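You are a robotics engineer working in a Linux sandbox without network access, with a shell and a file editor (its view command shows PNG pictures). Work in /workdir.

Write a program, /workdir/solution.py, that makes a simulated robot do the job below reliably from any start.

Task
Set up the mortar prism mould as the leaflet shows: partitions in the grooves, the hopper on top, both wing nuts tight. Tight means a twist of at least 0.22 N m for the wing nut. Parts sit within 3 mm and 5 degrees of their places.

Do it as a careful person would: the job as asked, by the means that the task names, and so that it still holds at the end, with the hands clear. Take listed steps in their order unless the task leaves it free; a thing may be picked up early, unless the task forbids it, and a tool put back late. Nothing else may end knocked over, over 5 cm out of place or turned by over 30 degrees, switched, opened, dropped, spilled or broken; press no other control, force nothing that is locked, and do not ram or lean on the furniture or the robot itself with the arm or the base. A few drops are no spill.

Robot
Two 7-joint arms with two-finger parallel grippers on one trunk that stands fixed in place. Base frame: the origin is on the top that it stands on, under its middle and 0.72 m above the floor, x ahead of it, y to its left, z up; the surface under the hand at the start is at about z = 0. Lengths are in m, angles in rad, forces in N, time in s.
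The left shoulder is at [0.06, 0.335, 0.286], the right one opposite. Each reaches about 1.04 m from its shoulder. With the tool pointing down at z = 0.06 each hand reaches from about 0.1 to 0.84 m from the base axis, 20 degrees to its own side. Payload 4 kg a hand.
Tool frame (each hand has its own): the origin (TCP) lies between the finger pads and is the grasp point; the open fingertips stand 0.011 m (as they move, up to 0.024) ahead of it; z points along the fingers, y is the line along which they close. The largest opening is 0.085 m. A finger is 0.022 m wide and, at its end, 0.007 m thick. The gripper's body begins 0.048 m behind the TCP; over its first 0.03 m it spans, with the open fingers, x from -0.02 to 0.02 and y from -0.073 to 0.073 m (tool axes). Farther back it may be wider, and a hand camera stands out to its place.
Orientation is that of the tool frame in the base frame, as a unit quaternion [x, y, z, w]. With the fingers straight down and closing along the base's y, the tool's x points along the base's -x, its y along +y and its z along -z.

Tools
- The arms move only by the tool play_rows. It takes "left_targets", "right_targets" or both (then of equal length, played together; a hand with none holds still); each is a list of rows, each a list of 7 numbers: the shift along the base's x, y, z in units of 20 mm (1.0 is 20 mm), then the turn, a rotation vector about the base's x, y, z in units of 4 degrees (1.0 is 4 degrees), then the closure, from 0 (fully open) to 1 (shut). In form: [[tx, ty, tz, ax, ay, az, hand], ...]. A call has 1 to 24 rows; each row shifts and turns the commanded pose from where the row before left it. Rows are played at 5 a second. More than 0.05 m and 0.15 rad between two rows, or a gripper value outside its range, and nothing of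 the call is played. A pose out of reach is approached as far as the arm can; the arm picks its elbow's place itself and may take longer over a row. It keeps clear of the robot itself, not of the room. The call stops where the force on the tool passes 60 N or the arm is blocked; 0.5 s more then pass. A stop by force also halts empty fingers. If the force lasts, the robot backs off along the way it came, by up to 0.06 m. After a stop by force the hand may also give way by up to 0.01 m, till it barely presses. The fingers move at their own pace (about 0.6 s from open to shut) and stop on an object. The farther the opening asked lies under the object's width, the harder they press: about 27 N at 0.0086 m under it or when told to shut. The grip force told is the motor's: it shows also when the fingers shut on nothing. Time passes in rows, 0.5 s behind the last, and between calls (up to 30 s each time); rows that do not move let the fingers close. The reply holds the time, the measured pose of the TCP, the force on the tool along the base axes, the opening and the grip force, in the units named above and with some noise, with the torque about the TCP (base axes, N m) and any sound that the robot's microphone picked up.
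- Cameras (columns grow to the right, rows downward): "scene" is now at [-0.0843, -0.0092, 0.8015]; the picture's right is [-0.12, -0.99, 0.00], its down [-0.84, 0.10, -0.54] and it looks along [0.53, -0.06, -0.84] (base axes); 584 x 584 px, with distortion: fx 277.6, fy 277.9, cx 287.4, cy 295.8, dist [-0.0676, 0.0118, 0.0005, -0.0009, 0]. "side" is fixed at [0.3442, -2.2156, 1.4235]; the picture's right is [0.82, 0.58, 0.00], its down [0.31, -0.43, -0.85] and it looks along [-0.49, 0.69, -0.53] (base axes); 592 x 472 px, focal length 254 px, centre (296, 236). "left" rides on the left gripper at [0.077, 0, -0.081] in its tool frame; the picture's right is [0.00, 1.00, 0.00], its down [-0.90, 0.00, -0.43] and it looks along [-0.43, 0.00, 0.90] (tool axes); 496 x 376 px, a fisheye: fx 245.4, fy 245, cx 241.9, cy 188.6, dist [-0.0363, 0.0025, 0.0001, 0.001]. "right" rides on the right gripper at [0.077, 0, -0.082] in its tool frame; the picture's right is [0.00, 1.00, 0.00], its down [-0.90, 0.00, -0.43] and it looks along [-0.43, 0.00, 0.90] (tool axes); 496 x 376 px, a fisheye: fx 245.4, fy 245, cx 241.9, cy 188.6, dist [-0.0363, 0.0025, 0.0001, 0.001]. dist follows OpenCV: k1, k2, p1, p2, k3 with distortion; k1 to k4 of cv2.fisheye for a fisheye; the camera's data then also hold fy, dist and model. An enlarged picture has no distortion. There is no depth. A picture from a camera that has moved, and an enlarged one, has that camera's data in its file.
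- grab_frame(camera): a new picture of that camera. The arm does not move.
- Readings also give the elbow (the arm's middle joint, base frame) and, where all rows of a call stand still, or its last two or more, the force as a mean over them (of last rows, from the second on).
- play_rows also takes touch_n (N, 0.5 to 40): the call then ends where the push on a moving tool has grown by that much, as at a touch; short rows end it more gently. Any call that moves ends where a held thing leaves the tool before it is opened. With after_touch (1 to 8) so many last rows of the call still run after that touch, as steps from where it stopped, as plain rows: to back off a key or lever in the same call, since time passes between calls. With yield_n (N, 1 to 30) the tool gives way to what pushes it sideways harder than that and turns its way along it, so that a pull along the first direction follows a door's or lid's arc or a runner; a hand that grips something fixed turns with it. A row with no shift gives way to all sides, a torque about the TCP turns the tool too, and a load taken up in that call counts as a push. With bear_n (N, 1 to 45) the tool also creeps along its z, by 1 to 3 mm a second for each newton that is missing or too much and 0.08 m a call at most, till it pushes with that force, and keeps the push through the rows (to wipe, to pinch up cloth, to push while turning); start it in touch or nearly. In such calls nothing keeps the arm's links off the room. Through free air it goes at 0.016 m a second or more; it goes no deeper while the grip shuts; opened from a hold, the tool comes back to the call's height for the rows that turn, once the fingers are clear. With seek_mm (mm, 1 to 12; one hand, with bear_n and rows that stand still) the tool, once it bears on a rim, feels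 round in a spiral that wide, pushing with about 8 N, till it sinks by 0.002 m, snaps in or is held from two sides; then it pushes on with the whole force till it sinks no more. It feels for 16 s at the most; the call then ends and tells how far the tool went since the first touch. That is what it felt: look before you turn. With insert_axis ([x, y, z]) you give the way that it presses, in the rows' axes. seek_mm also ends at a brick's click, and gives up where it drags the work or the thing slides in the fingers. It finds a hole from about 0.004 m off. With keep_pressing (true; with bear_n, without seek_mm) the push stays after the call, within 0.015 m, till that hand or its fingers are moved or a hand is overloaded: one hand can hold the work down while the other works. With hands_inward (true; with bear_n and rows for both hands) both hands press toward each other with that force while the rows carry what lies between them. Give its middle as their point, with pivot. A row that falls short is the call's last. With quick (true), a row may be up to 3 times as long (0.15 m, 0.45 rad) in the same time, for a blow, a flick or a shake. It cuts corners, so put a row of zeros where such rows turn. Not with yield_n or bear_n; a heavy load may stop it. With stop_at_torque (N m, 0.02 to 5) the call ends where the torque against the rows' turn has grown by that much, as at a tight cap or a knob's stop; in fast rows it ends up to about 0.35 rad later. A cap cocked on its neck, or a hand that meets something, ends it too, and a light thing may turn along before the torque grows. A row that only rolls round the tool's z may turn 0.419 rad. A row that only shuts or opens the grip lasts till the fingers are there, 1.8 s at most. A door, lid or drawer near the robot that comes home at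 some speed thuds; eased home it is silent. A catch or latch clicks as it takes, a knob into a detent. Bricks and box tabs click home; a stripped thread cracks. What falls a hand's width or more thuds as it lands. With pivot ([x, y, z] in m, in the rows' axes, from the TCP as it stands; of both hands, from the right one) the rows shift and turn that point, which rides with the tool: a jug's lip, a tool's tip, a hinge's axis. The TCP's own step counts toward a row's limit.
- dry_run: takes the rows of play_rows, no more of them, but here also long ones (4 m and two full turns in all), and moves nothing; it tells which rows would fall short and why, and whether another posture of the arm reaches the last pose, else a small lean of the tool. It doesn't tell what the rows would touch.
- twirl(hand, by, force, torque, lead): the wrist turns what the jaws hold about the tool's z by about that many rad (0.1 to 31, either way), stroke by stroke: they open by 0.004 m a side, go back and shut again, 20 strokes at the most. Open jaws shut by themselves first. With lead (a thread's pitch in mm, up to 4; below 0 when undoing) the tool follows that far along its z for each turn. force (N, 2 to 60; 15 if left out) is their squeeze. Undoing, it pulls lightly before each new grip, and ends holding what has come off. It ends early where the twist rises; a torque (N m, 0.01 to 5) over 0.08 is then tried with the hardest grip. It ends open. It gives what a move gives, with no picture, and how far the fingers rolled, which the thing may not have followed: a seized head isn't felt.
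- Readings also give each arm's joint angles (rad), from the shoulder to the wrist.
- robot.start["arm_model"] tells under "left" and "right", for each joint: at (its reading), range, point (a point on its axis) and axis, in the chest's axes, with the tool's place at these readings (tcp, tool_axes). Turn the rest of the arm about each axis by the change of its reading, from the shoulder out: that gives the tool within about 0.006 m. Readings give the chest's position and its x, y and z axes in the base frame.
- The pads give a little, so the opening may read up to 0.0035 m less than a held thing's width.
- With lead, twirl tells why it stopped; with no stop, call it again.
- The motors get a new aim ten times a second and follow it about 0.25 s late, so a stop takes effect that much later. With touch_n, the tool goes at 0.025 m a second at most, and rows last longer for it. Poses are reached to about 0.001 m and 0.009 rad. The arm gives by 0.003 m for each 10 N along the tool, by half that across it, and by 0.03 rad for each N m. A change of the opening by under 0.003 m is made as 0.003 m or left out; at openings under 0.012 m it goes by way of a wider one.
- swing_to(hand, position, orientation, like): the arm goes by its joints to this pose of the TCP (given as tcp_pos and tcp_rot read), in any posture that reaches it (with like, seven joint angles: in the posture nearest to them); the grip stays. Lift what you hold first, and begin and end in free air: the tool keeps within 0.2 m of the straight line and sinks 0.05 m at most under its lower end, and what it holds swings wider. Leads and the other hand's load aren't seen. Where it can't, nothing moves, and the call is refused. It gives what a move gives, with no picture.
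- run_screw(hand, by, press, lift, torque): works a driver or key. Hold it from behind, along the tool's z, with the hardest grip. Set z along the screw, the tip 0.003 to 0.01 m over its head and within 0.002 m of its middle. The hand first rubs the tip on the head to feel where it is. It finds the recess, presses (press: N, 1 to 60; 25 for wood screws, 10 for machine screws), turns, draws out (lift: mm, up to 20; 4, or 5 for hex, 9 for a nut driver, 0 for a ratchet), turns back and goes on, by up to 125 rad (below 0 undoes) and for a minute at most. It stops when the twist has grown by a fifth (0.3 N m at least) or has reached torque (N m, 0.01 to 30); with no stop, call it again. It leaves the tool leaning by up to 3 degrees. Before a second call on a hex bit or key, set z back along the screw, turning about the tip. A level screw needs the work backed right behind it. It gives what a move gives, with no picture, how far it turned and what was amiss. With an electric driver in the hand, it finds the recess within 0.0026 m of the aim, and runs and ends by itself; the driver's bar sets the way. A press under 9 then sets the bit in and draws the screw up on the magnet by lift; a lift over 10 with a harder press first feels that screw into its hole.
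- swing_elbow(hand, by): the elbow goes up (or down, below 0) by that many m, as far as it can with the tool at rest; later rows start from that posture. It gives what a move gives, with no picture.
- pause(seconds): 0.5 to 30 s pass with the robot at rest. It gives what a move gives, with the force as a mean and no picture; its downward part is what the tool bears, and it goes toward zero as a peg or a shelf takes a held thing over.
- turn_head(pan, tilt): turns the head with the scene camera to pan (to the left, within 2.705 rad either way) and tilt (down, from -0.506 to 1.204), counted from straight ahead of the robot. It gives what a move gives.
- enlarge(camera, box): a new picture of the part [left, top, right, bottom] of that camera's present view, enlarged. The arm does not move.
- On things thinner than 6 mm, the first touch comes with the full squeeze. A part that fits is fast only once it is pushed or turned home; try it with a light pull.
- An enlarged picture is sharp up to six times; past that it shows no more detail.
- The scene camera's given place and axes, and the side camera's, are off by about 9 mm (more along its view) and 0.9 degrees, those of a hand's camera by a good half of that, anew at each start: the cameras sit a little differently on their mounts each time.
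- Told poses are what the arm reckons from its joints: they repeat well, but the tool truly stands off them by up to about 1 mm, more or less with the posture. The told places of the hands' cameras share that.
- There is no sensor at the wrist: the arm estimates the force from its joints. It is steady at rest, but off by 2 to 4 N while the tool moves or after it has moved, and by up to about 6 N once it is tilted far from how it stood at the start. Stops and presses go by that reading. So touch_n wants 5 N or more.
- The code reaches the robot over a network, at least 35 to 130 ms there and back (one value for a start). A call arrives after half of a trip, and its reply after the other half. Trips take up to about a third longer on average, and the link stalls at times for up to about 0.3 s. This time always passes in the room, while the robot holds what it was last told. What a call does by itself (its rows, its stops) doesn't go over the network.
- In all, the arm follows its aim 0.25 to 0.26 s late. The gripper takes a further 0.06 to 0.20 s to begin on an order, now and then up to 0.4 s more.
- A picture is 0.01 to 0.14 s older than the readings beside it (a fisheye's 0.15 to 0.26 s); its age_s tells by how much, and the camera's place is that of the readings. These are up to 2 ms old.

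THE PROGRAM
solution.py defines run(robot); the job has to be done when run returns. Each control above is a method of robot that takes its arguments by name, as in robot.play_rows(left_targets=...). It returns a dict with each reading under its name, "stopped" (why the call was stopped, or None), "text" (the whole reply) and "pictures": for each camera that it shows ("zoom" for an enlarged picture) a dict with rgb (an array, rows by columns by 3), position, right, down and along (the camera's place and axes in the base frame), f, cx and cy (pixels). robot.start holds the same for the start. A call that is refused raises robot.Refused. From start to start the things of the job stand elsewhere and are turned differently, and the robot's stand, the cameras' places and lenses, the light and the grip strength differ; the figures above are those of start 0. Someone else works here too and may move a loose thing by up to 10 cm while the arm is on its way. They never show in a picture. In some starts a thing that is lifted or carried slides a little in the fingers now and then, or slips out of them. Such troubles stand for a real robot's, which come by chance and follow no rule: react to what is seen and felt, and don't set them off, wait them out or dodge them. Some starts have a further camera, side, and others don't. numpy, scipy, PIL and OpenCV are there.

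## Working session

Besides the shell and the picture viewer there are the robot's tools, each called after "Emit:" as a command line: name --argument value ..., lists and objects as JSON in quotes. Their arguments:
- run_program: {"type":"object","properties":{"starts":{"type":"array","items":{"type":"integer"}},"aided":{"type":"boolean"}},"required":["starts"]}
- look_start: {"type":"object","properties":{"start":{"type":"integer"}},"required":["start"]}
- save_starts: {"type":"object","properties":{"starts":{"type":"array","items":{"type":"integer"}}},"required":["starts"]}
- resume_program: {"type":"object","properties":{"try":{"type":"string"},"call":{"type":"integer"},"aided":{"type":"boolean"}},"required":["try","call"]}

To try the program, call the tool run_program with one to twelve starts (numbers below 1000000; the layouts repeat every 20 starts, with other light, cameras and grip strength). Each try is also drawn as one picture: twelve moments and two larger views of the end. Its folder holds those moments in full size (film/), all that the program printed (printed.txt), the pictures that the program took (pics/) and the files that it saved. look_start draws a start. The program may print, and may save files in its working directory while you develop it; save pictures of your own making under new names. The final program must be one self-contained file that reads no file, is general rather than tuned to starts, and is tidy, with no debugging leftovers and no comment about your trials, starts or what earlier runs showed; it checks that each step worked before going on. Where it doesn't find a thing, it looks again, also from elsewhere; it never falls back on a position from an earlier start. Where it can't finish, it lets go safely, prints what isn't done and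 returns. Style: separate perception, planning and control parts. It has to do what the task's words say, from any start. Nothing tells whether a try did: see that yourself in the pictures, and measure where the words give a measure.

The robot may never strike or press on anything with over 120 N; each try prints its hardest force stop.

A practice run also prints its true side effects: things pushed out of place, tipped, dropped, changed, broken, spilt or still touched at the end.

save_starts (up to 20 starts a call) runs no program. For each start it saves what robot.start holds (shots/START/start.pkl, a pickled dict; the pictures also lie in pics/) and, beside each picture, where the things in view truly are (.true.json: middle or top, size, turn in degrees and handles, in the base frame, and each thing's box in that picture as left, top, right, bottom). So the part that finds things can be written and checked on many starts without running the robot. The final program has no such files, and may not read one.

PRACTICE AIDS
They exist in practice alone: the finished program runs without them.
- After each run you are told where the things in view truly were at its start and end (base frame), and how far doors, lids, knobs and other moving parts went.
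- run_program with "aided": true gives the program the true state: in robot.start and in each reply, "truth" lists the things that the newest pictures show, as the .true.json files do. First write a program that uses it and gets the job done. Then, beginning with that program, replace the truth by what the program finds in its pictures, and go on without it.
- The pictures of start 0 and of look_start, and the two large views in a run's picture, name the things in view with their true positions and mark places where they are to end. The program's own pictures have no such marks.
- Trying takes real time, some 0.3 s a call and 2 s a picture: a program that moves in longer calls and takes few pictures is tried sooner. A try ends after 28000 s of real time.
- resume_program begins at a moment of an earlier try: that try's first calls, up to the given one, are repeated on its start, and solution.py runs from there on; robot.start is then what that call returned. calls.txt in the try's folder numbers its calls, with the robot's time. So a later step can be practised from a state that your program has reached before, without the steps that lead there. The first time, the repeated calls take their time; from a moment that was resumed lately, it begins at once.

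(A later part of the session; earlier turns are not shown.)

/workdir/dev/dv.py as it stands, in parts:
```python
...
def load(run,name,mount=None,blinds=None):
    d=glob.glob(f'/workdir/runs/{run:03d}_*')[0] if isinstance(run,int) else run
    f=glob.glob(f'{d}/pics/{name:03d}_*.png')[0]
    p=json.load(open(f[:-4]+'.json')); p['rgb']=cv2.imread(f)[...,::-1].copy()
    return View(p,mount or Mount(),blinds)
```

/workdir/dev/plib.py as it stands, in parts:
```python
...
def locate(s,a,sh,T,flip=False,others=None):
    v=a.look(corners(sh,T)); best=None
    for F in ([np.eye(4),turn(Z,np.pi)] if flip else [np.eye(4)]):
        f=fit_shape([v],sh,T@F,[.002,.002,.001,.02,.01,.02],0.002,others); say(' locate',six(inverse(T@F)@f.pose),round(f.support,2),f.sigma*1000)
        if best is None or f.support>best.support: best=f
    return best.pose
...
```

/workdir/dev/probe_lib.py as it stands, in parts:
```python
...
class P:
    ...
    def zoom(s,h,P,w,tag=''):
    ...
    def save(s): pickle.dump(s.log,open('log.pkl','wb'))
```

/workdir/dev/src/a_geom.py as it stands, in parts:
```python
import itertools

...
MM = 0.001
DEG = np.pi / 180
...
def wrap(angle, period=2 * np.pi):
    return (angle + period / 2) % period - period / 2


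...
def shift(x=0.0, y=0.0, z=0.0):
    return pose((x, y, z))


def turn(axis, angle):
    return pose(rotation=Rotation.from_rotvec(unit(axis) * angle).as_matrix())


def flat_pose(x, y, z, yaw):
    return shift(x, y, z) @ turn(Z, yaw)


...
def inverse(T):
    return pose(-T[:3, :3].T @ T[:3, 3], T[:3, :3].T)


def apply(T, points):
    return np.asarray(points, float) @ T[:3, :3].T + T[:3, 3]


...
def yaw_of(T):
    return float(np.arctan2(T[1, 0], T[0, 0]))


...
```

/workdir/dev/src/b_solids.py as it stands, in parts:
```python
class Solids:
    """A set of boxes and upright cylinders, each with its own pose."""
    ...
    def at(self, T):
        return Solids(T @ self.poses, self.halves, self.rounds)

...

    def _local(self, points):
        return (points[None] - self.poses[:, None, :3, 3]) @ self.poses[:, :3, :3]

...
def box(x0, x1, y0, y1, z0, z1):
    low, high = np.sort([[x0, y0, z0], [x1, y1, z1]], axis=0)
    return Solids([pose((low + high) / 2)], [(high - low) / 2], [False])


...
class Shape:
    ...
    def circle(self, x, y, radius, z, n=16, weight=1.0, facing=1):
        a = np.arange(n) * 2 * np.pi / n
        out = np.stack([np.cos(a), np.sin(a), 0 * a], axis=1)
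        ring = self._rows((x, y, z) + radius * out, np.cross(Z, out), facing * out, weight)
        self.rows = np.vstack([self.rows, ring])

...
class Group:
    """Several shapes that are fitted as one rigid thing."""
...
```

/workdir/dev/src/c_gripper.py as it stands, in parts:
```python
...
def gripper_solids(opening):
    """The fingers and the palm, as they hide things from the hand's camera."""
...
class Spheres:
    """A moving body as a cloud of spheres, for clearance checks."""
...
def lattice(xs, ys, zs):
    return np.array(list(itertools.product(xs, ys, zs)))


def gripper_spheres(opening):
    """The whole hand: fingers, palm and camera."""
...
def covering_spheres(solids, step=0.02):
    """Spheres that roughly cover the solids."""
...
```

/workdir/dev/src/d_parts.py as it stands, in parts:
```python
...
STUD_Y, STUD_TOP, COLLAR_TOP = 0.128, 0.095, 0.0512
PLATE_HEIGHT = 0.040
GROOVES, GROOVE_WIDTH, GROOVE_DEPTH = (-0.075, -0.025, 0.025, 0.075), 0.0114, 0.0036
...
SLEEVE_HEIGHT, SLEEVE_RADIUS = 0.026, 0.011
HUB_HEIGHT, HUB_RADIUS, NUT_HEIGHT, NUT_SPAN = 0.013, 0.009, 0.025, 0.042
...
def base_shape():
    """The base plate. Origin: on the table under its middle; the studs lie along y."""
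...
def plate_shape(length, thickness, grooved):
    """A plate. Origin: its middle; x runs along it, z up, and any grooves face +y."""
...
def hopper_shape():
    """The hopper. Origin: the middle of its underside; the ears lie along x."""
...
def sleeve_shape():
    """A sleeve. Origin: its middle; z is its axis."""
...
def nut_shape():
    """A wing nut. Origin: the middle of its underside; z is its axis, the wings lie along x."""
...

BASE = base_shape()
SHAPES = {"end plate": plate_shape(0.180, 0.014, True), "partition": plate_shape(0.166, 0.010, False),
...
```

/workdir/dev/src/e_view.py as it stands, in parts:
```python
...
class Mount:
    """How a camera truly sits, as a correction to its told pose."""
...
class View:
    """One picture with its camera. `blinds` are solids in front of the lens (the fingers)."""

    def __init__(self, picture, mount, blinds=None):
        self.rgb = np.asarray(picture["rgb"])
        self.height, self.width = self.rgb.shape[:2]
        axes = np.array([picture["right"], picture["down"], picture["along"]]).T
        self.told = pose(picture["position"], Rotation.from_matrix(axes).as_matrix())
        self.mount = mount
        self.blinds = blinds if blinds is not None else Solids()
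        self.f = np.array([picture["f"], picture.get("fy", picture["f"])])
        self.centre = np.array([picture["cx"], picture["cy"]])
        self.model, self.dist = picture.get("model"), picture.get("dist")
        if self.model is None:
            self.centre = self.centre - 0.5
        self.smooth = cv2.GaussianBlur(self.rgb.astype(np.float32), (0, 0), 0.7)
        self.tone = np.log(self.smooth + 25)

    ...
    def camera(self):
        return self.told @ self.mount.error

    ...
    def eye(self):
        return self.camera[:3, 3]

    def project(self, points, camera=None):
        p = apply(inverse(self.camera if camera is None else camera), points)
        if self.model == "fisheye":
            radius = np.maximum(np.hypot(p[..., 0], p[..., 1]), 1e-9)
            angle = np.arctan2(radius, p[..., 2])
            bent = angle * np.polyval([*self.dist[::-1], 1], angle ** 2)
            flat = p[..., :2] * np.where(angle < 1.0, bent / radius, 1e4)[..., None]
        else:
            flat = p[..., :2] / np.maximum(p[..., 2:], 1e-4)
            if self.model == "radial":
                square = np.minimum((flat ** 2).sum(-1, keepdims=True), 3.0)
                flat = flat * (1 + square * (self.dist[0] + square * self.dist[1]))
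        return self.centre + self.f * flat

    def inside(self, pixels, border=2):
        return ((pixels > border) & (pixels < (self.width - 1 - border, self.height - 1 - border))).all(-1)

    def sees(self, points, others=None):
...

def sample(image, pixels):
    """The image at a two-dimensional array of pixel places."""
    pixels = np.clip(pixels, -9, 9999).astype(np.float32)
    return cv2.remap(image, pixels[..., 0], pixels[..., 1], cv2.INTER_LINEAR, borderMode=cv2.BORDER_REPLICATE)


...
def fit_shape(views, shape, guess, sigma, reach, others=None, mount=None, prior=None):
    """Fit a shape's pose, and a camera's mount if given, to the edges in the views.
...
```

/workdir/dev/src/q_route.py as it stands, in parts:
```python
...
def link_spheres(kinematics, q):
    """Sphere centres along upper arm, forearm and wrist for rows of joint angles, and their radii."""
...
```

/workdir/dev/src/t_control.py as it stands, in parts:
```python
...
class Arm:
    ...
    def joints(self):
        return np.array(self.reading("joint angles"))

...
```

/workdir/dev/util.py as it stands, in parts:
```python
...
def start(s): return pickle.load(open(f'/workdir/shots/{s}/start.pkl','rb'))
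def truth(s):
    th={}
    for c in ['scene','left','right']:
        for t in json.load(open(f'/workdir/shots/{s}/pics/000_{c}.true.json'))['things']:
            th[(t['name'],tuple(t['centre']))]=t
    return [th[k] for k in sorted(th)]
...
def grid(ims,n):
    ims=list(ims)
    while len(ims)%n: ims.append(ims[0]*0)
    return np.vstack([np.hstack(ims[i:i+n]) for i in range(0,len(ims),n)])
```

View /workdir/pics/a.png

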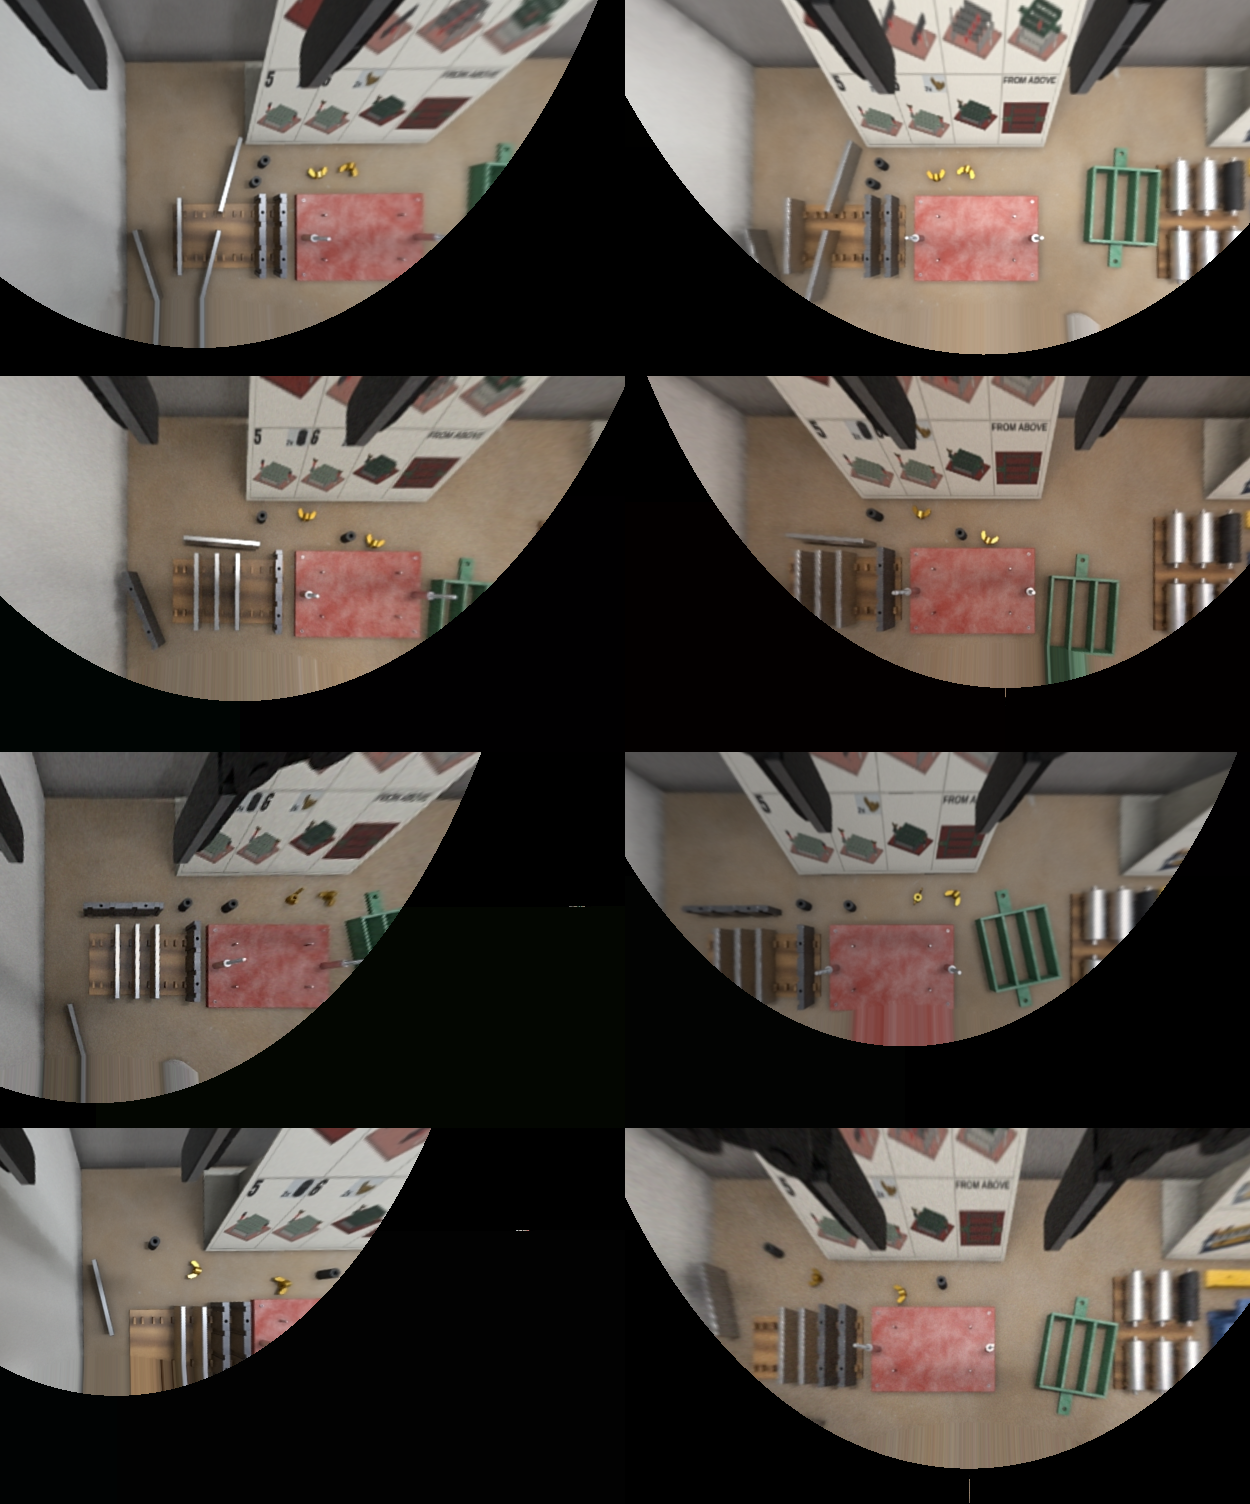

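```bash
cd /workdir/dev; cat > src/f_colour.py <<'EOF'


class Colours:
    """A picture's pixels sorted by material. Colours are judged against the bench top's own."""

    def __init__(self, view):
        red, green, blue = np.moveaxis(np.log(view.smooth + 12), 2, 0)
        reddish, yellowish = red - green, green - blue
        tan = (np.abs(reddish + yellowish - 0.33) < 0.17) & (np.abs(reddish - yellowish) < 0.15) & (green > 4)
        tan |= tan.sum() < 100
        reddish, yellowish, light = (c - np.median(c[tan]) for c in (reddish, yellowish, green))
        warm = reddish + yellowish
        self.bench = (np.abs(warm) < 0.13) & (np.abs(reddish - yellowish) < 0.11) & (np.abs(light + 0.1) < 0.5)
        self.pale = (warm < -0.13) & (reddish > -0.25) & (light > -0.25)
        self.red = reddish - yellowish > 0.22
        self.green = (reddish - yellowish < -0.2) & (reddish < -0.25)
        self.gold = (yellowish > 0.3) & (yellowish - reddish > 0.25) & ~self.green
        self.black = (light < -0.55) & (warm < -0.1) & ~self.green
EOF
cat > t1.py <<'EOF'
from dv import *
def paint(v):
    c=Colours(v); o=np.zeros_like(v.rgb)+np.uint8(90)
    for n,col in (('bench',(200,160,110)),('pale',(255,255,255)),('red',(255,0,0)),('green',(0,200,0)),('gold',(255,255,0)),('black',(0,0,90))): o[getattr(c,n)]=col
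    return np.vstack([cv2.resize(x,(400,304),interpolation=cv2.INTER_AREA) for x in (v.rgb,o)])
if __name__=='__main__':
    vs=[View(start(s)['pictures'][c],Mount()) for s,c in ((1,'left'),(19,'right'),(14,'left'),(16,'right'),(19,'scene'))]
    fs=sorted(glob.glob('/workdir/runs/026_start8/pics/*zoom.png')); vs+=[load(26,int(f.split('/')[-1][:3])) for f in (fs[0],fs[2],fs[4])]
    save('a.png',grid([paint(v) for v in vs],4))
EOF
python3 t1.py
```

```text
(no output)
```

View /workdir/pics/a.png

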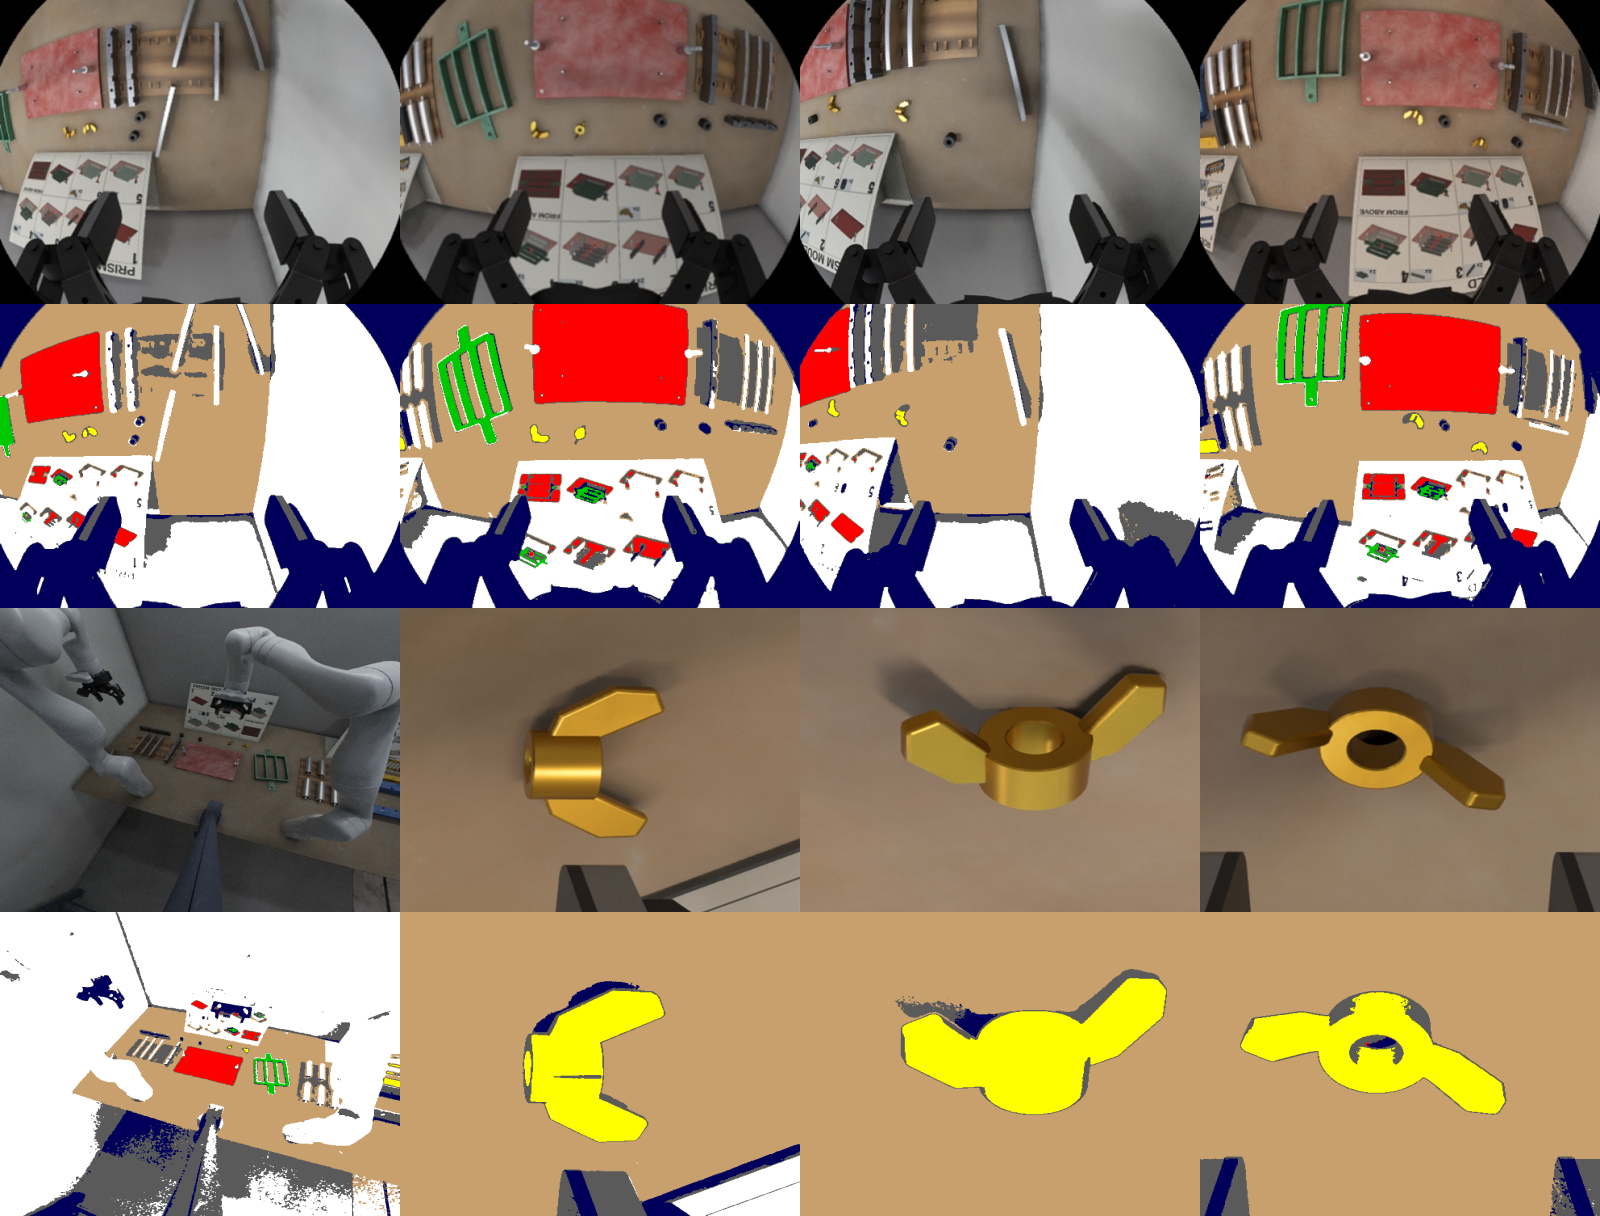

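```bash
cd /workdir/dev; python3 - <<'EOF'
import re
s=open('src/e_view.py').read()
s=s.replace('''np.where(angle < 1.0, bent / radius, 1e4)''','''np.where(angle < 1.6, bent / radius, 1e4)''')
s=s.replace('''    def inside(self, pixels, border=2):
        return ((pixels > border) & (pixels < (self.width - 1 - border, self.height - 1 - border))).all(-1)
''','''    def locate(self, pixel, height):
        """The point at that height which shows at the pixel."""
        wanted = (np.asarray(pixel, float) - self.centre) / self.f
        flat = wanted.copy()
        for _ in range(12):
            shown = (self.project(np.r_[flat, 1.0], np.eye(4)) - self.centre) / self.f
            flat += (wanted - shown) * (1 + flat @ flat * (self.model == "fisheye")) ** 0.7
        ray = self.camera[:3, :3] @ np.r_[flat, 1.0]
        return self.eye + ray * (height - self.eye[2]) / min(ray[2], -0.05)

    def inside(self, pixels, border=2):
        inside = ((pixels > border) & (pixels < (self.width - 1 - border, self.height - 1 - border))).all(-1)
        if self.model == "fisheye":
            inside &= np.linalg.norm(pixels - self.centre, axis=-1) < 0.97 * self.f[0]
        return inside
''')
s=s.replace('''    """One picture with its camera. `blinds` are solids in front of the lens (the fingers)."""

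    def __init__(self, picture, mount, blinds=None):''','''    """One picture with its camera. `blinds` (solids) and `arms` (spheres) are the robot in it."""

    def __init__(self, picture, mount, blinds=None, arms=None):''')
s=s.replace('''        self.blinds = blinds if blinds is not None else Solids()
''','''        self.blinds, self.arms = blinds or Solids(), arms or Spheres()
''')
s=s.replace('''    def project(self, points, camera=None):''','''    @functools.cached_property
    def colours(self):
        return Colours(self)

    @functools.cached_property
    def clear(self):
        """The pixels that show the room and not the robot."""
        hidden = silhouette(self.project(self.blinds.corners()), (self.height, self.width))
        away = np.linalg.norm(self.arms.centres - self.eye, axis=1)
        ahead = (self.arms.centres - self.eye) @ self.camera[:3, 2]
        for pixel, radius, reach, depth in zip(self.project(self.arms.centres), self.arms.radii, away, ahead):
            if depth > 0.3 * reach:
                size = self.f[0] * radius / reach * (reach / depth) ** (0.5 if self.model == "fisheye" else 1.5)
                cv2.circle(hidden, (int(pixel[0]), int(pixel[1])), int(size), 1, -1)
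        hidden = cv2.dilate(hidden, disc(int(0.025 * self.f[0])))
        return self.inside(np.moveaxis(np.indices(hidden.shape)[::-1], 0, 2)) & (hidden == 0)

    def project(self, points, camera=None):''')
s=s.replace('''def sample(image, pixels):''','''def disc(radius):
    return cv2.getStructuringElement(cv2.MORPH_ELLIPSE, (2 * radius + 1,) * 2)


def silhouette(pieces, size):
    """A mask of the convex pieces, each given by the pixels of its corners."""
    mask = np.zeros(size, np.uint8)
    for corners in (np.clip(pieces, -4000, 4000) * 8).astype(np.int32):
        cv2.fillConvexPoly(mask, cv2.convexHull(corners), 1, shift=3)
    return mask


def sample(image, pixels):''')
open('src/e_view.py','w').write(s)
s=open('src/a_geom.py').read()
s=s.replace('import itertools','import functools\nimport itertools'); open('src/a_geom.py','w').write(s)
s=open('src/b_solids.py').read()
s=s.replace('''    def _local(self, points):''','''    def corners(self):
        """Sixteen points round each solid, whose hull is the solid."""
        a = np.arange(8) * np.pi / 4 + np.pi / 8
        ring = np.array([(x, y, z) for z in (-1, 1) for x, y in 1.04 * np.stack([np.cos(a), np.sin(a)], axis=1)])
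        local = np.where(self.rounds[:, None, None], ring, np.sign(ring)) * self.halves[:, None]
        return local @ self.poses[:, :3, :3].transpose(0, 2, 1) + self.poses[:, None, :3, 3]

    def _local(self, points):''')
open('src/b_solids.py','w').write(s)
s=open('src/d_parts.py').read()
i=s.index('BASE = base_shape()')
s=s[:i]+'''class Rest:
    """One way in which a part lies on the bench.

    `lay` is the part's pose in a level frame at `height`; the look repeats after the yaw `period`;
    `play` is how far it may be off this way of lying: in height, and in tilt about x and y.
    """

    def __init__(self, name, shape, lay, height, period, play):
        self.name, self.lay, self.height, self.period, self.play = name, lay, height, period, play
        self.shape = Group([(shape, lay)])


class Kind:
    """A kind of part: how many there are, its colour, its shape and the ways it can lie."""

    def __init__(self, name, count, colour, shape, rests):
        self.name, self.count, self.colour, self.shape = name, count, colour, shape
        self.rests = [Rest(label, shape, *details) for label, *details in rests]
        self.spheres = covering_spheres(shape.solids, 0.01)


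def plate_kind(name, count, length, thickness, grooved):
    period = 2 * np.pi if grooved else np.pi
    rests = [("upright", np.eye(4), PLATE_HEIGHT / 2 + 3 * MM, period, (5 * MM, 0.03, 0.02)),
             ("flat", turn(X, np.pi / 2), thickness / 2 + MM, np.pi, (4 * MM, 0.08, 0.03))]
    rests += [("flat", turn(X, -np.pi / 2), *rests[1][2:])] * grooved
    return Kind(name, count, None, plate_shape(length, thickness, grooved), rests)


LEVEL = (0.3 * MM, 0.003, 0.003)
ON_SIDE = turn(X, np.pi / 2)
BASE = Kind("base", 1, "red", base_shape(), [("upright", np.eye(4), 0, np.pi, (0.1 * MM, 1e-4, 1e-4))])
END_PLATE = plate_kind("end plate", 2, 0.180, 0.014, True)
PARTITION = plate_kind("partition", 4, 0.166, 0.010, False)
HOPPER = Kind("hopper", 1, "green", hopper_shape(), [("upright", np.eye(4), 0, np.pi, (2 * MM, 0.02, 0.01))])
SLEEVE = Kind("sleeve", 2, "black", sleeve_shape(), [
    ("upright", np.eye(4), SLEEVE_HEIGHT / 2, 0, LEVEL), ("lying", ON_SIDE, SLEEVE_RADIUS, np.pi, LEVEL)])
NUT = Kind("wing nut", 2, "gold", nut_shape(), [
    ("upright", shift(0, 0, -0.01), 0.01, np.pi, LEVEL),
    *[("lying", turn(Y, roll) @ ON_SIDE @ shift(0, 0, -0.011), HUB_RADIUS, 2 * np.pi, (0.3 * MM, 0.003, 0.15))
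      for roll in (0, -0.3, 0.3)],
    ("on its wings", turn(X, 2.09) @ shift(0, 0, -0.011), 0.0088, 2 * np.pi, (0.5 * MM, 0.03, 0.01))])
PARTS = (END_PLATE, PARTITION, HOPPER, SLEEVE, NUT)
'''
open('src/d_parts.py','w').write(s)
EOF
cat > src/g_find.py <<'EOF'


# ======================================================================
# Perception: finding the parts and the room
# ======================================================================


class Thing:
    """A part as it was seen. `frame` is the level frame of its rest."""

    def __init__(self, kind, rest, frame, score=0.0):
        self.kind, self.rest, self.frame, self.score = kind, rest, frame, score

    @property
    def pose(self):
        return self.frame @ self.rest.lay

    @property
    def place(self):
        return self.frame[:3, 3]

    @property
    def solids(self):
        return self.rest.shape.solids.at(self.frame)

    @property
    def points(self):
        return apply(self.frame, self.rest.shape.points)

    def fitted(self, views, reach, others=None, mount=None):
        """The thing with its pose fitted to the views; its score is the share of edges seen."""
        rest, size = self.rest, np.abs(self.rest.shape.points).max()
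        prior = flat_pose(*self.place[:2], rest.height, yaw_of(self.frame))
        sigma = [2 * reach, 2 * reach, *rest.play, 2 * reach / size if rest.period else 1e-4]
        fit = fit_shape(views, rest.shape, self.frame, sigma, reach, others, mount, prior)
        return Thing(self.kind, rest, fit.pose, fit.support * min(fit.count / 30, 1))


def match_blob(view, kind, blob):
    """The poses of a part whose silhouettes suit a mask, the best first; the score is the overlap."""
    rows, columns = np.nonzero(blob)
    centre = np.array([columns.mean(), rows.mean()])
    zoom = 30 / (np.hypot(columns - centre[0], rows - centre[1]).max() + 1)
    size, middle = (96, 96), np.array([48.0, 48.0])
    smooth = cv2.GaussianBlur(blob.astype(np.float32), (0, 0), 0.4 / min(zoom, 1))
    seen = cv2.warpAffine(smooth, np.c_[zoom * np.eye(2), middle - zoom * centre], size) > 0.5

    def trial(rest, corners, spot, yaw):
        pieces = (view.project(apply(flat_pose(*spot, yaw), corners)) - centre) * zoom + middle
        moments = cv2.moments(silhouette(pieces, size))
        off = middle - np.array([moments["m10"], moments["m01"]]) / max(moments["m00"], 1)
        drawn = silhouette(pieces + off, size) > 0
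        return (drawn & seen).sum() / max((drawn | seen).sum(), 1), yaw, off

    matches = []
    for rest in kind.rests:
        corners = rest.shape.solids.corners()
        spot = view.locate(centre, rest.height + corners[..., 2].mean())
        spot[2] = rest.height
        coarse = [trial(rest, corners, spot, yaw) for yaw in np.arange(0, rest.period + 1e-6, 15 * DEG)[:24]]
        coarse.sort(key=lambda t: -t[0])
        rivals = [t for t in coarse if abs(wrap(t[1] - coarse[0][1], rest.period or 1)) > 0.6]
        for _, rough, off in coarse[:1] + rivals[:1]:
            near = view.locate(view.project(spot) + off / zoom, rest.height)
            steps = np.linspace(-8, 8, 7) * DEG if rest.period else [0]
            overlap, yaw, off = max((trial(rest, corners, near, rough + s) for s in steps), key=lambda t: t[0])
            near = view.locate(view.project(near) + off / zoom, rest.height)
            matches.append(Thing(kind, rest, flat_pose(*near, yaw), overlap))
    return sorted(matches, key=lambda thing: -thing.score)


def find_by_colour(view, kind):
    """For each patch of the part's colour and about its size, the poses that suit it."""
    rest = kind.rests[0]
    mask = (getattr(view.colours, kind.colour) & view.clear).astype(np.uint8)
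    pixel = view.eye[2] / view.f[0]
    mask = cv2.morphologyEx(mask, cv2.MORPH_CLOSE, disc(int(np.clip(2 * MM / pixel, 1, 8))))
    if kind is not HOPPER:
        mask = ndimage.binary_fill_holes(mask).astype(np.uint8)
    count, labels, stats, centres = cv2.connectedComponentsWithStats(mask)
    found = []
    for i in np.flatnonzero(stats[1:, cv2.CC_STAT_AREA] >= 12) + 1:
        spot = view.locate(centres[i], rest.height)
        pixels = view.project(apply(pose(spot), rest.shape.solids.corners()))
        expected = cv2.contourArea(cv2.convexHull(np.clip(pixels, -4000, 4000).reshape(-1, 2).astype(np.float32)))
        if 0.2 < stats[i, cv2.CC_STAT_AREA] / max(expected, 1) < 1.8 and within_reach(spot):
            found.append(match_blob(view, kind, labels == i))
    return found


def within_reach(point):
    return point[0] > -0.05 and np.hypot(point[0] - 0.06, abs(point[1]) - 0.335) < 0.75


class BenchMap:
    """The bench from above: where any view shows its bare top, and where something pale stands."""

    STEP = 0.003

    def __init__(self, views):
        xs, ys = np.arange(-0.05, 1.0, self.STEP), np.arange(-0.9, 0.9, self.STEP)
        self.cells = np.stack(np.broadcast_arrays(xs[:, None], ys[None], 0.0), axis=2)
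        bench, pale, seen = np.zeros((3, len(xs), len(ys)))
        for view in views:
            layers = np.dstack([view.colours.bench, view.colours.pale, view.clear]) & view.clear[..., None]
            pixels = view.project(self.cells)
            steep = np.linalg.norm(self.cells - view.eye, axis=2) < 2.5 * view.eye[2]
            votes = (sample(layers.astype(np.float32), pixels) > 0.6) & steep[..., None]
            bench, pale, seen = bench + votes[..., 0], pale + votes[..., 1], seen + votes[..., 2]
        self.seen = seen > 0
        self.bare = self.patches(bench > 0, 2, 0.01)
        self.pale = (pale > 0.5 * seen) & ~self.bare

    def patches(self, mask, radius, area):
        """The mask without its thin parts and its patches under that area."""
        mask = cv2.morphologyEx(mask.astype(np.uint8), cv2.MORPH_OPEN, disc(radius))
        count, labels, stats, _ = cv2.connectedComponentsWithStats(mask)
        return (stats[:, cv2.CC_STAT_AREA] * self.STEP ** 2 > area)[labels] & (mask > 0)

    def front(self, cells, rim, bearings):
        """The longest stretch of `rim` along a line that has all `cells` behind it.

        Returns a level frame on that line, with x across it, and the stretch's ends along y.
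        """
        hull = cv2.convexHull(self.cells[cells][:, :2].astype(np.float32))[:, 0]
        rim = self.cells[rim][:, :2]
        normals = np.stack([np.cos(bearings), np.sin(bearings)])
        inward = (hull @ normals).max(axis=0) - rim @ normals
        best = np.argmax(np.exp(-(inward / 0.012) ** 2).sum(axis=0))
        line = rim[inward[:, best] < 0.02]
        if len(line) < 10:
            return np.eye(4), 0.0, 0.0
        frame = turn(Z, bearings[best]) @ shift(np.percentile(line @ normals[:, best], 70))
        along = line @ frame[:2, 1]
        return frame, along.min(), along.max()

    def walls(self):
        """Walls stand where the bare top ends along a straight line, with something pale beyond."""
        rim = self.bare & (cv2.dilate(self.pale.astype(np.uint8), disc(3)) > 0)
        rim &= ~ndimage.binary_erosion(self.bare)
        walls = Solids()
        for side in (-90, 0, 90) if rim.any() else ():
            frame, start, end = self.front(self.bare, rim, np.arange(side - 25, side + 25, 0.25) * DEG)
            if end - start > 0.2:
                walls += box(0, 1, -2, 2, -0.1, 2).at(frame)
        return walls

    def leaflets(self, walls):
        """Leaflets are large pale patches within the walls. They lean back from their feet."""
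        inside = np.ones(self.pale.shape, bool)
        for frame, half in zip(walls.poses, walls.halves):
            inside &= apply(inverse(frame), self.cells)[..., 0] < -half[0] - 0.02
        paper = self.patches(self.pale & inside, 2, 0.004)
        paper = self.patches(cv2.morphologyEx(paper.astype(np.uint8), cv2.MORPH_CLOSE, disc(12)), 10, 0.012)
        labels, count = ndimage.label(paper)
        leaflets = Solids()
        for sheet in (labels == i + 1 for i in range(count)):
            sheet = (cv2.dilate(sheet.astype(np.uint8), disc(4)) > 0) & self.pale
            rim = sheet & (cv2.dilate(self.bare.astype(np.uint8), disc(3)) > 0) & ~ndimage.binary_erosion(sheet)
            if rim.any():
                frame, start, end = self.front(sheet, rim, np.arange(150, 210, 0.5) * DEG)
                if end - start > 0.08:
                    sides = start - 0.005, end + 0.005
                    leaflets += (box(-0.03, 0, *sides, 0, 0.3).at(frame @ turn(Y, -LEAFLET_LEAN))
                                 + box(-0.2, -0.1, *sides, 0, 0.28).at(frame))
        return leaflets
EOF
sed -i 's/^PLATE_HEIGHT = 0.040/PLATE_HEIGHT = 0.040\nLEAFLET_LEAN = 22 * DEG/' src/d_parts.py
cat > t2.py <<'EOF'
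from dv import *
import sys
class FakeLink:
    def __init__(s,st):
        s.readings=st; s.robot=type('R',(),{'start':st})
def start_views(s):
    st=start(s); L=FakeLink(st); arms=[Arm(L,h) for h in ('left','right')]
    sp=Spheres()
    for a in arms:
        c,r,t=link_spheres(a.kinematics,a.joints[None]); x,y,z=a.kinematics.shoulder
        sp+=Spheres(c[0],r)+Spheres(lattice([x],[y],np.linspace(0,z,8)),.055)
    vs=[View(st['pictures'][a.side],a.mount,gripper_solids(a.opening).at(a.pose),sp+gripper_spheres(.085).at(b.pose)) for a,b in (arms,arms[::-1])]
    vs.append(View(st['pictures']['scene'],Mount(),None,sp+gripper_spheres(.085).at(arms[0].pose)+gripper_spheres(.085).at(arms[1].pose)))
    return vs
def mapimg(m,solids,things=()):
    im=np.zeros(m.bare.shape+(3,),np.uint8); im[m.seen]=80; im[m.bare]=(200,160,110); im[m.pale]=230
    def px(p): return np.round((p[...,[1,0]]-m.cells[0,0,[1,0]])/m.STEP).astype(np.int32)
    for c in solids.corners(): cv2.polylines(im,[cv2.convexHull(px(c))],True,(255,0,0),1)
    for t in things:
        for c in t.solids.corners(): cv2.polylines(im,[cv2.convexHull(px(c))],True,(0,255,255),1)
    return im[::-1,::-1].copy()
if __name__=='__main__':
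    ims=[]
    for s in map(int,sys.argv[1:]):
        vs=start_views(s); t=time.time(); m=BenchMap(vs); w=m.walls(); l=m.leaflets(w); t1=time.time()-t; t=time.time()
        b=max((x[0] for v in vs for x in find_by_colour(v,BASE)),key=lambda x:x.score)
        print(s,'%.2f %.2f'%(t1,time.time()-t),'base',b.place[:2].round(3),round(wrap(yaw_of(b.frame),np.pi)/DEG,1),round(b.score,2),'walls',[(round(yaw_of(T)/DEG,1),round(T[:3,3]@T[:3,0]-.5,3)) for T in w.poses],'leaf',[(T[:2,3].round(3),round(yaw_of(T)/DEG),round(2*h[1],2)) for T,h in list(zip(l.poses,l.halves))[1::2]],[x['centre'][:2] for x in truth(s) if x['name']=='leaflet'])
        im=cv2.resize(mapimg(m,w+l,[b]),None,fx=.66,fy=.66,interpolation=cv2.INTER_AREA); cv2.putText(im,str(s),(5,20),0,0.7,(0,255,255),2); ims.append(im)
    save('a.png',grid(ims,4))
EOF
python3 t2.py $(seq 0 19) 2>&1 | sed 's/np.float64//g; s/array//g'
```

```text
0 0.11 0.04 base [ 0.327 -0.097] 0.0 0.94 walls [(1.8, (0.773)), (91.3, (0.454))] leaf [(([ 0.702, -0.763]), 178, (0.15)), (([ 0.717, -0.017]), -176, (0.39))] [[0.64, -0.04]]
1 0.09 0.04 base [ 0.274 -0.093] 0.0 0.93 walls [(0.5, (0.71)), (90.5, (0.459))] leaf [(([ 0.652, -0.83 ]), 180, (0.15)), (([0.657, 0.007]), -180, (0.33))] [[0.597, -0.042]]
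2 0.08 0.04 base [ 0.341 -0.095] 0.0 0.96 walls [(90.3, (0.451))] leaf [(([ 0.716, -0.067]), -178, (0.36))] [[0.644, -0.101]]
3 0.08 0.04 base [ 0.271 -0.086] 2.7 0.92 walls [(0.5, (0.696)), (90.3, (0.448))] leaf [(([ 0.655, -0.721]), 180, (0.16)), (([ 0.655, -0.042]), 180, (0.42))] [[0.597, -0.042]]
4 0.08 0.04 base [ 0.328 -0.089] 0.0 0.96 walls [(-0.2, (0.751)), (92.0, (0.441))] leaf [(([ 0.702, -0.017]), -176, (0.29)), (([ 0.706, -0.764]), 180, (0.22))] [[0.647, -0.042]]
5 0.08 0.04 base [ 0.321 -0.1  ] 0.0 0.95 walls [(0.5, (0.753)), (90.5, (0.445))] leaf [(([0.711, 0.01 ]), -177, (0.33))] [[0.647, -0.042]]
6 0.08 0.04 base [ 0.282 -0.05 ] 0.0 0.95 walls [(0.5, (0.713)), (90.3, (0.496))] leaf [(([ 0.646, -0.816]), 180, (0.14)), (([0.664, 0.035]), -179, (0.4))] [[0.601, 0.019]]
7 0.08 0.04 base [ 0.33  -0.092] 0.0 0.93 walls [(0.2, (0.734)), (90.0, (0.447))] leaf [(([ 0.703, -0.705]), 180, (0.12)), (([ 0.703, -0.013]), 180, (0.34))] [[0.649, -0.055]]
8 0.09 0.04 base [ 0.327 -0.092] 0.0 0.95 walls [(-90.0, (0.899)), (2.5, (0.756)), (90.0, (0.465))] leaf [(([ 0.697, -0.745]), 180, (0.14)), (([0.7  , 0.012]), 180, (0.33))] [[0.647, -0.042]]
9 0.09 0.04 base [0.335 0.119] 0.0 0.94 walls [(0.2, (0.751)), (90.5, (0.663))] leaf [(([0.695, 0.215]), 179, (0.33)), (([ 0.712, -0.568]), 180, (0.23))] [[0.632, 0.168]]
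10 0.08 0.04 base [ 0.327 -0.093] 0.0 0.95 walls [(0.2, (0.752)), (90.5, (0.452))] leaf [(([0.715, 0.005]), 180, (0.4))] [[0.65, -0.016]]
11 0.10 0.04 base [0.343 0.115] -2.7 0.95 walls [(0.0, (0.988)), (90.0, (0.897))] leaf [(([ 0.703, -0.594]), 180, (0.3)), (([0.736, 0.767]), -173, (0.11)), (([0.843, 0.162]), -150, (0.27)), (([ 0.959, -0.323]), 171, (0.27))] [[0.643, 0.093]]
12 0.09 0.04 base [0.339 0.007] 0.0 0.94 walls [(-1.5, (0.766)), (89.8, (0.564))] leaf [(([ 0.704, -0.718]), -178, (0.16)), (([0.718, 0.047]), 178, (0.42))] [[0.647, 0.058]]
13 0.09 0.04 base [ 0.328 -0.08 ] 0.0 0.92 walls [(0.0, (0.754)), (90.0, (0.456))] leaf [(([0.701, 0.044]), -178, (0.33)), (([ 0.702, -0.784]), 179, (0.25))] [[0.642, -0.01]]
14 0.09 0.03 base [0.314 0.01 ] 0.0 0.95 walls [(-1.2, (0.742)), (89.8, (0.558))] leaf [(([ 0.691, -0.678]), 180, (0.28)), (([0.708, 0.085]), -179, (0.33))] [[0.642, 0.05]]
15 0.09 0.04 base [ 0.324 -0.097] 0.0 0.94 walls [(0.5, (0.75)), (90.8, (0.446))] leaf [(([0.709, 0.015]), 180, (0.34))] [[0.651, -0.026]]
16 0.08 0.04 base [ 0.33  -0.085] 0.0 0.96 walls [(-90.0, (0.897)), (-0.2, (0.753)), (90.8, (0.502))] leaf [(([0.739, 0.079]), 164, (0.1))] [[0.647, -0.042]]
17 0.08 0.04 base [ 0.322 -0.039] 0.0 0.95 walls [(-0.2, (0.747)), (90.3, (0.498))] leaf [(([0.705, 0.096]), -180, (0.32)), (([ 0.703, -0.711]), 180, (0.24))] [[0.647, 0.047]]
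18 0.08 0.04 base [0.328 0.108] 0.0 0.93 walls [(2.0, (0.764)), (89.2, (0.651))] leaf [(([ 0.7  , -0.517]), 180, (0.14)), (([0.706, 0.185]), 180, (0.34))] [[0.647, 0.158]]
19 0.08 0.04 base [0.332 0.112] 0.0 0.92 walls [(0.2, (0.747)), (90.8, (0.648))] leaf [(([ 0.706, -0.501]), 180, (0.13)), (([0.71 , 0.171]), -180, (0.35))] [[0.651, 0.118]]
```

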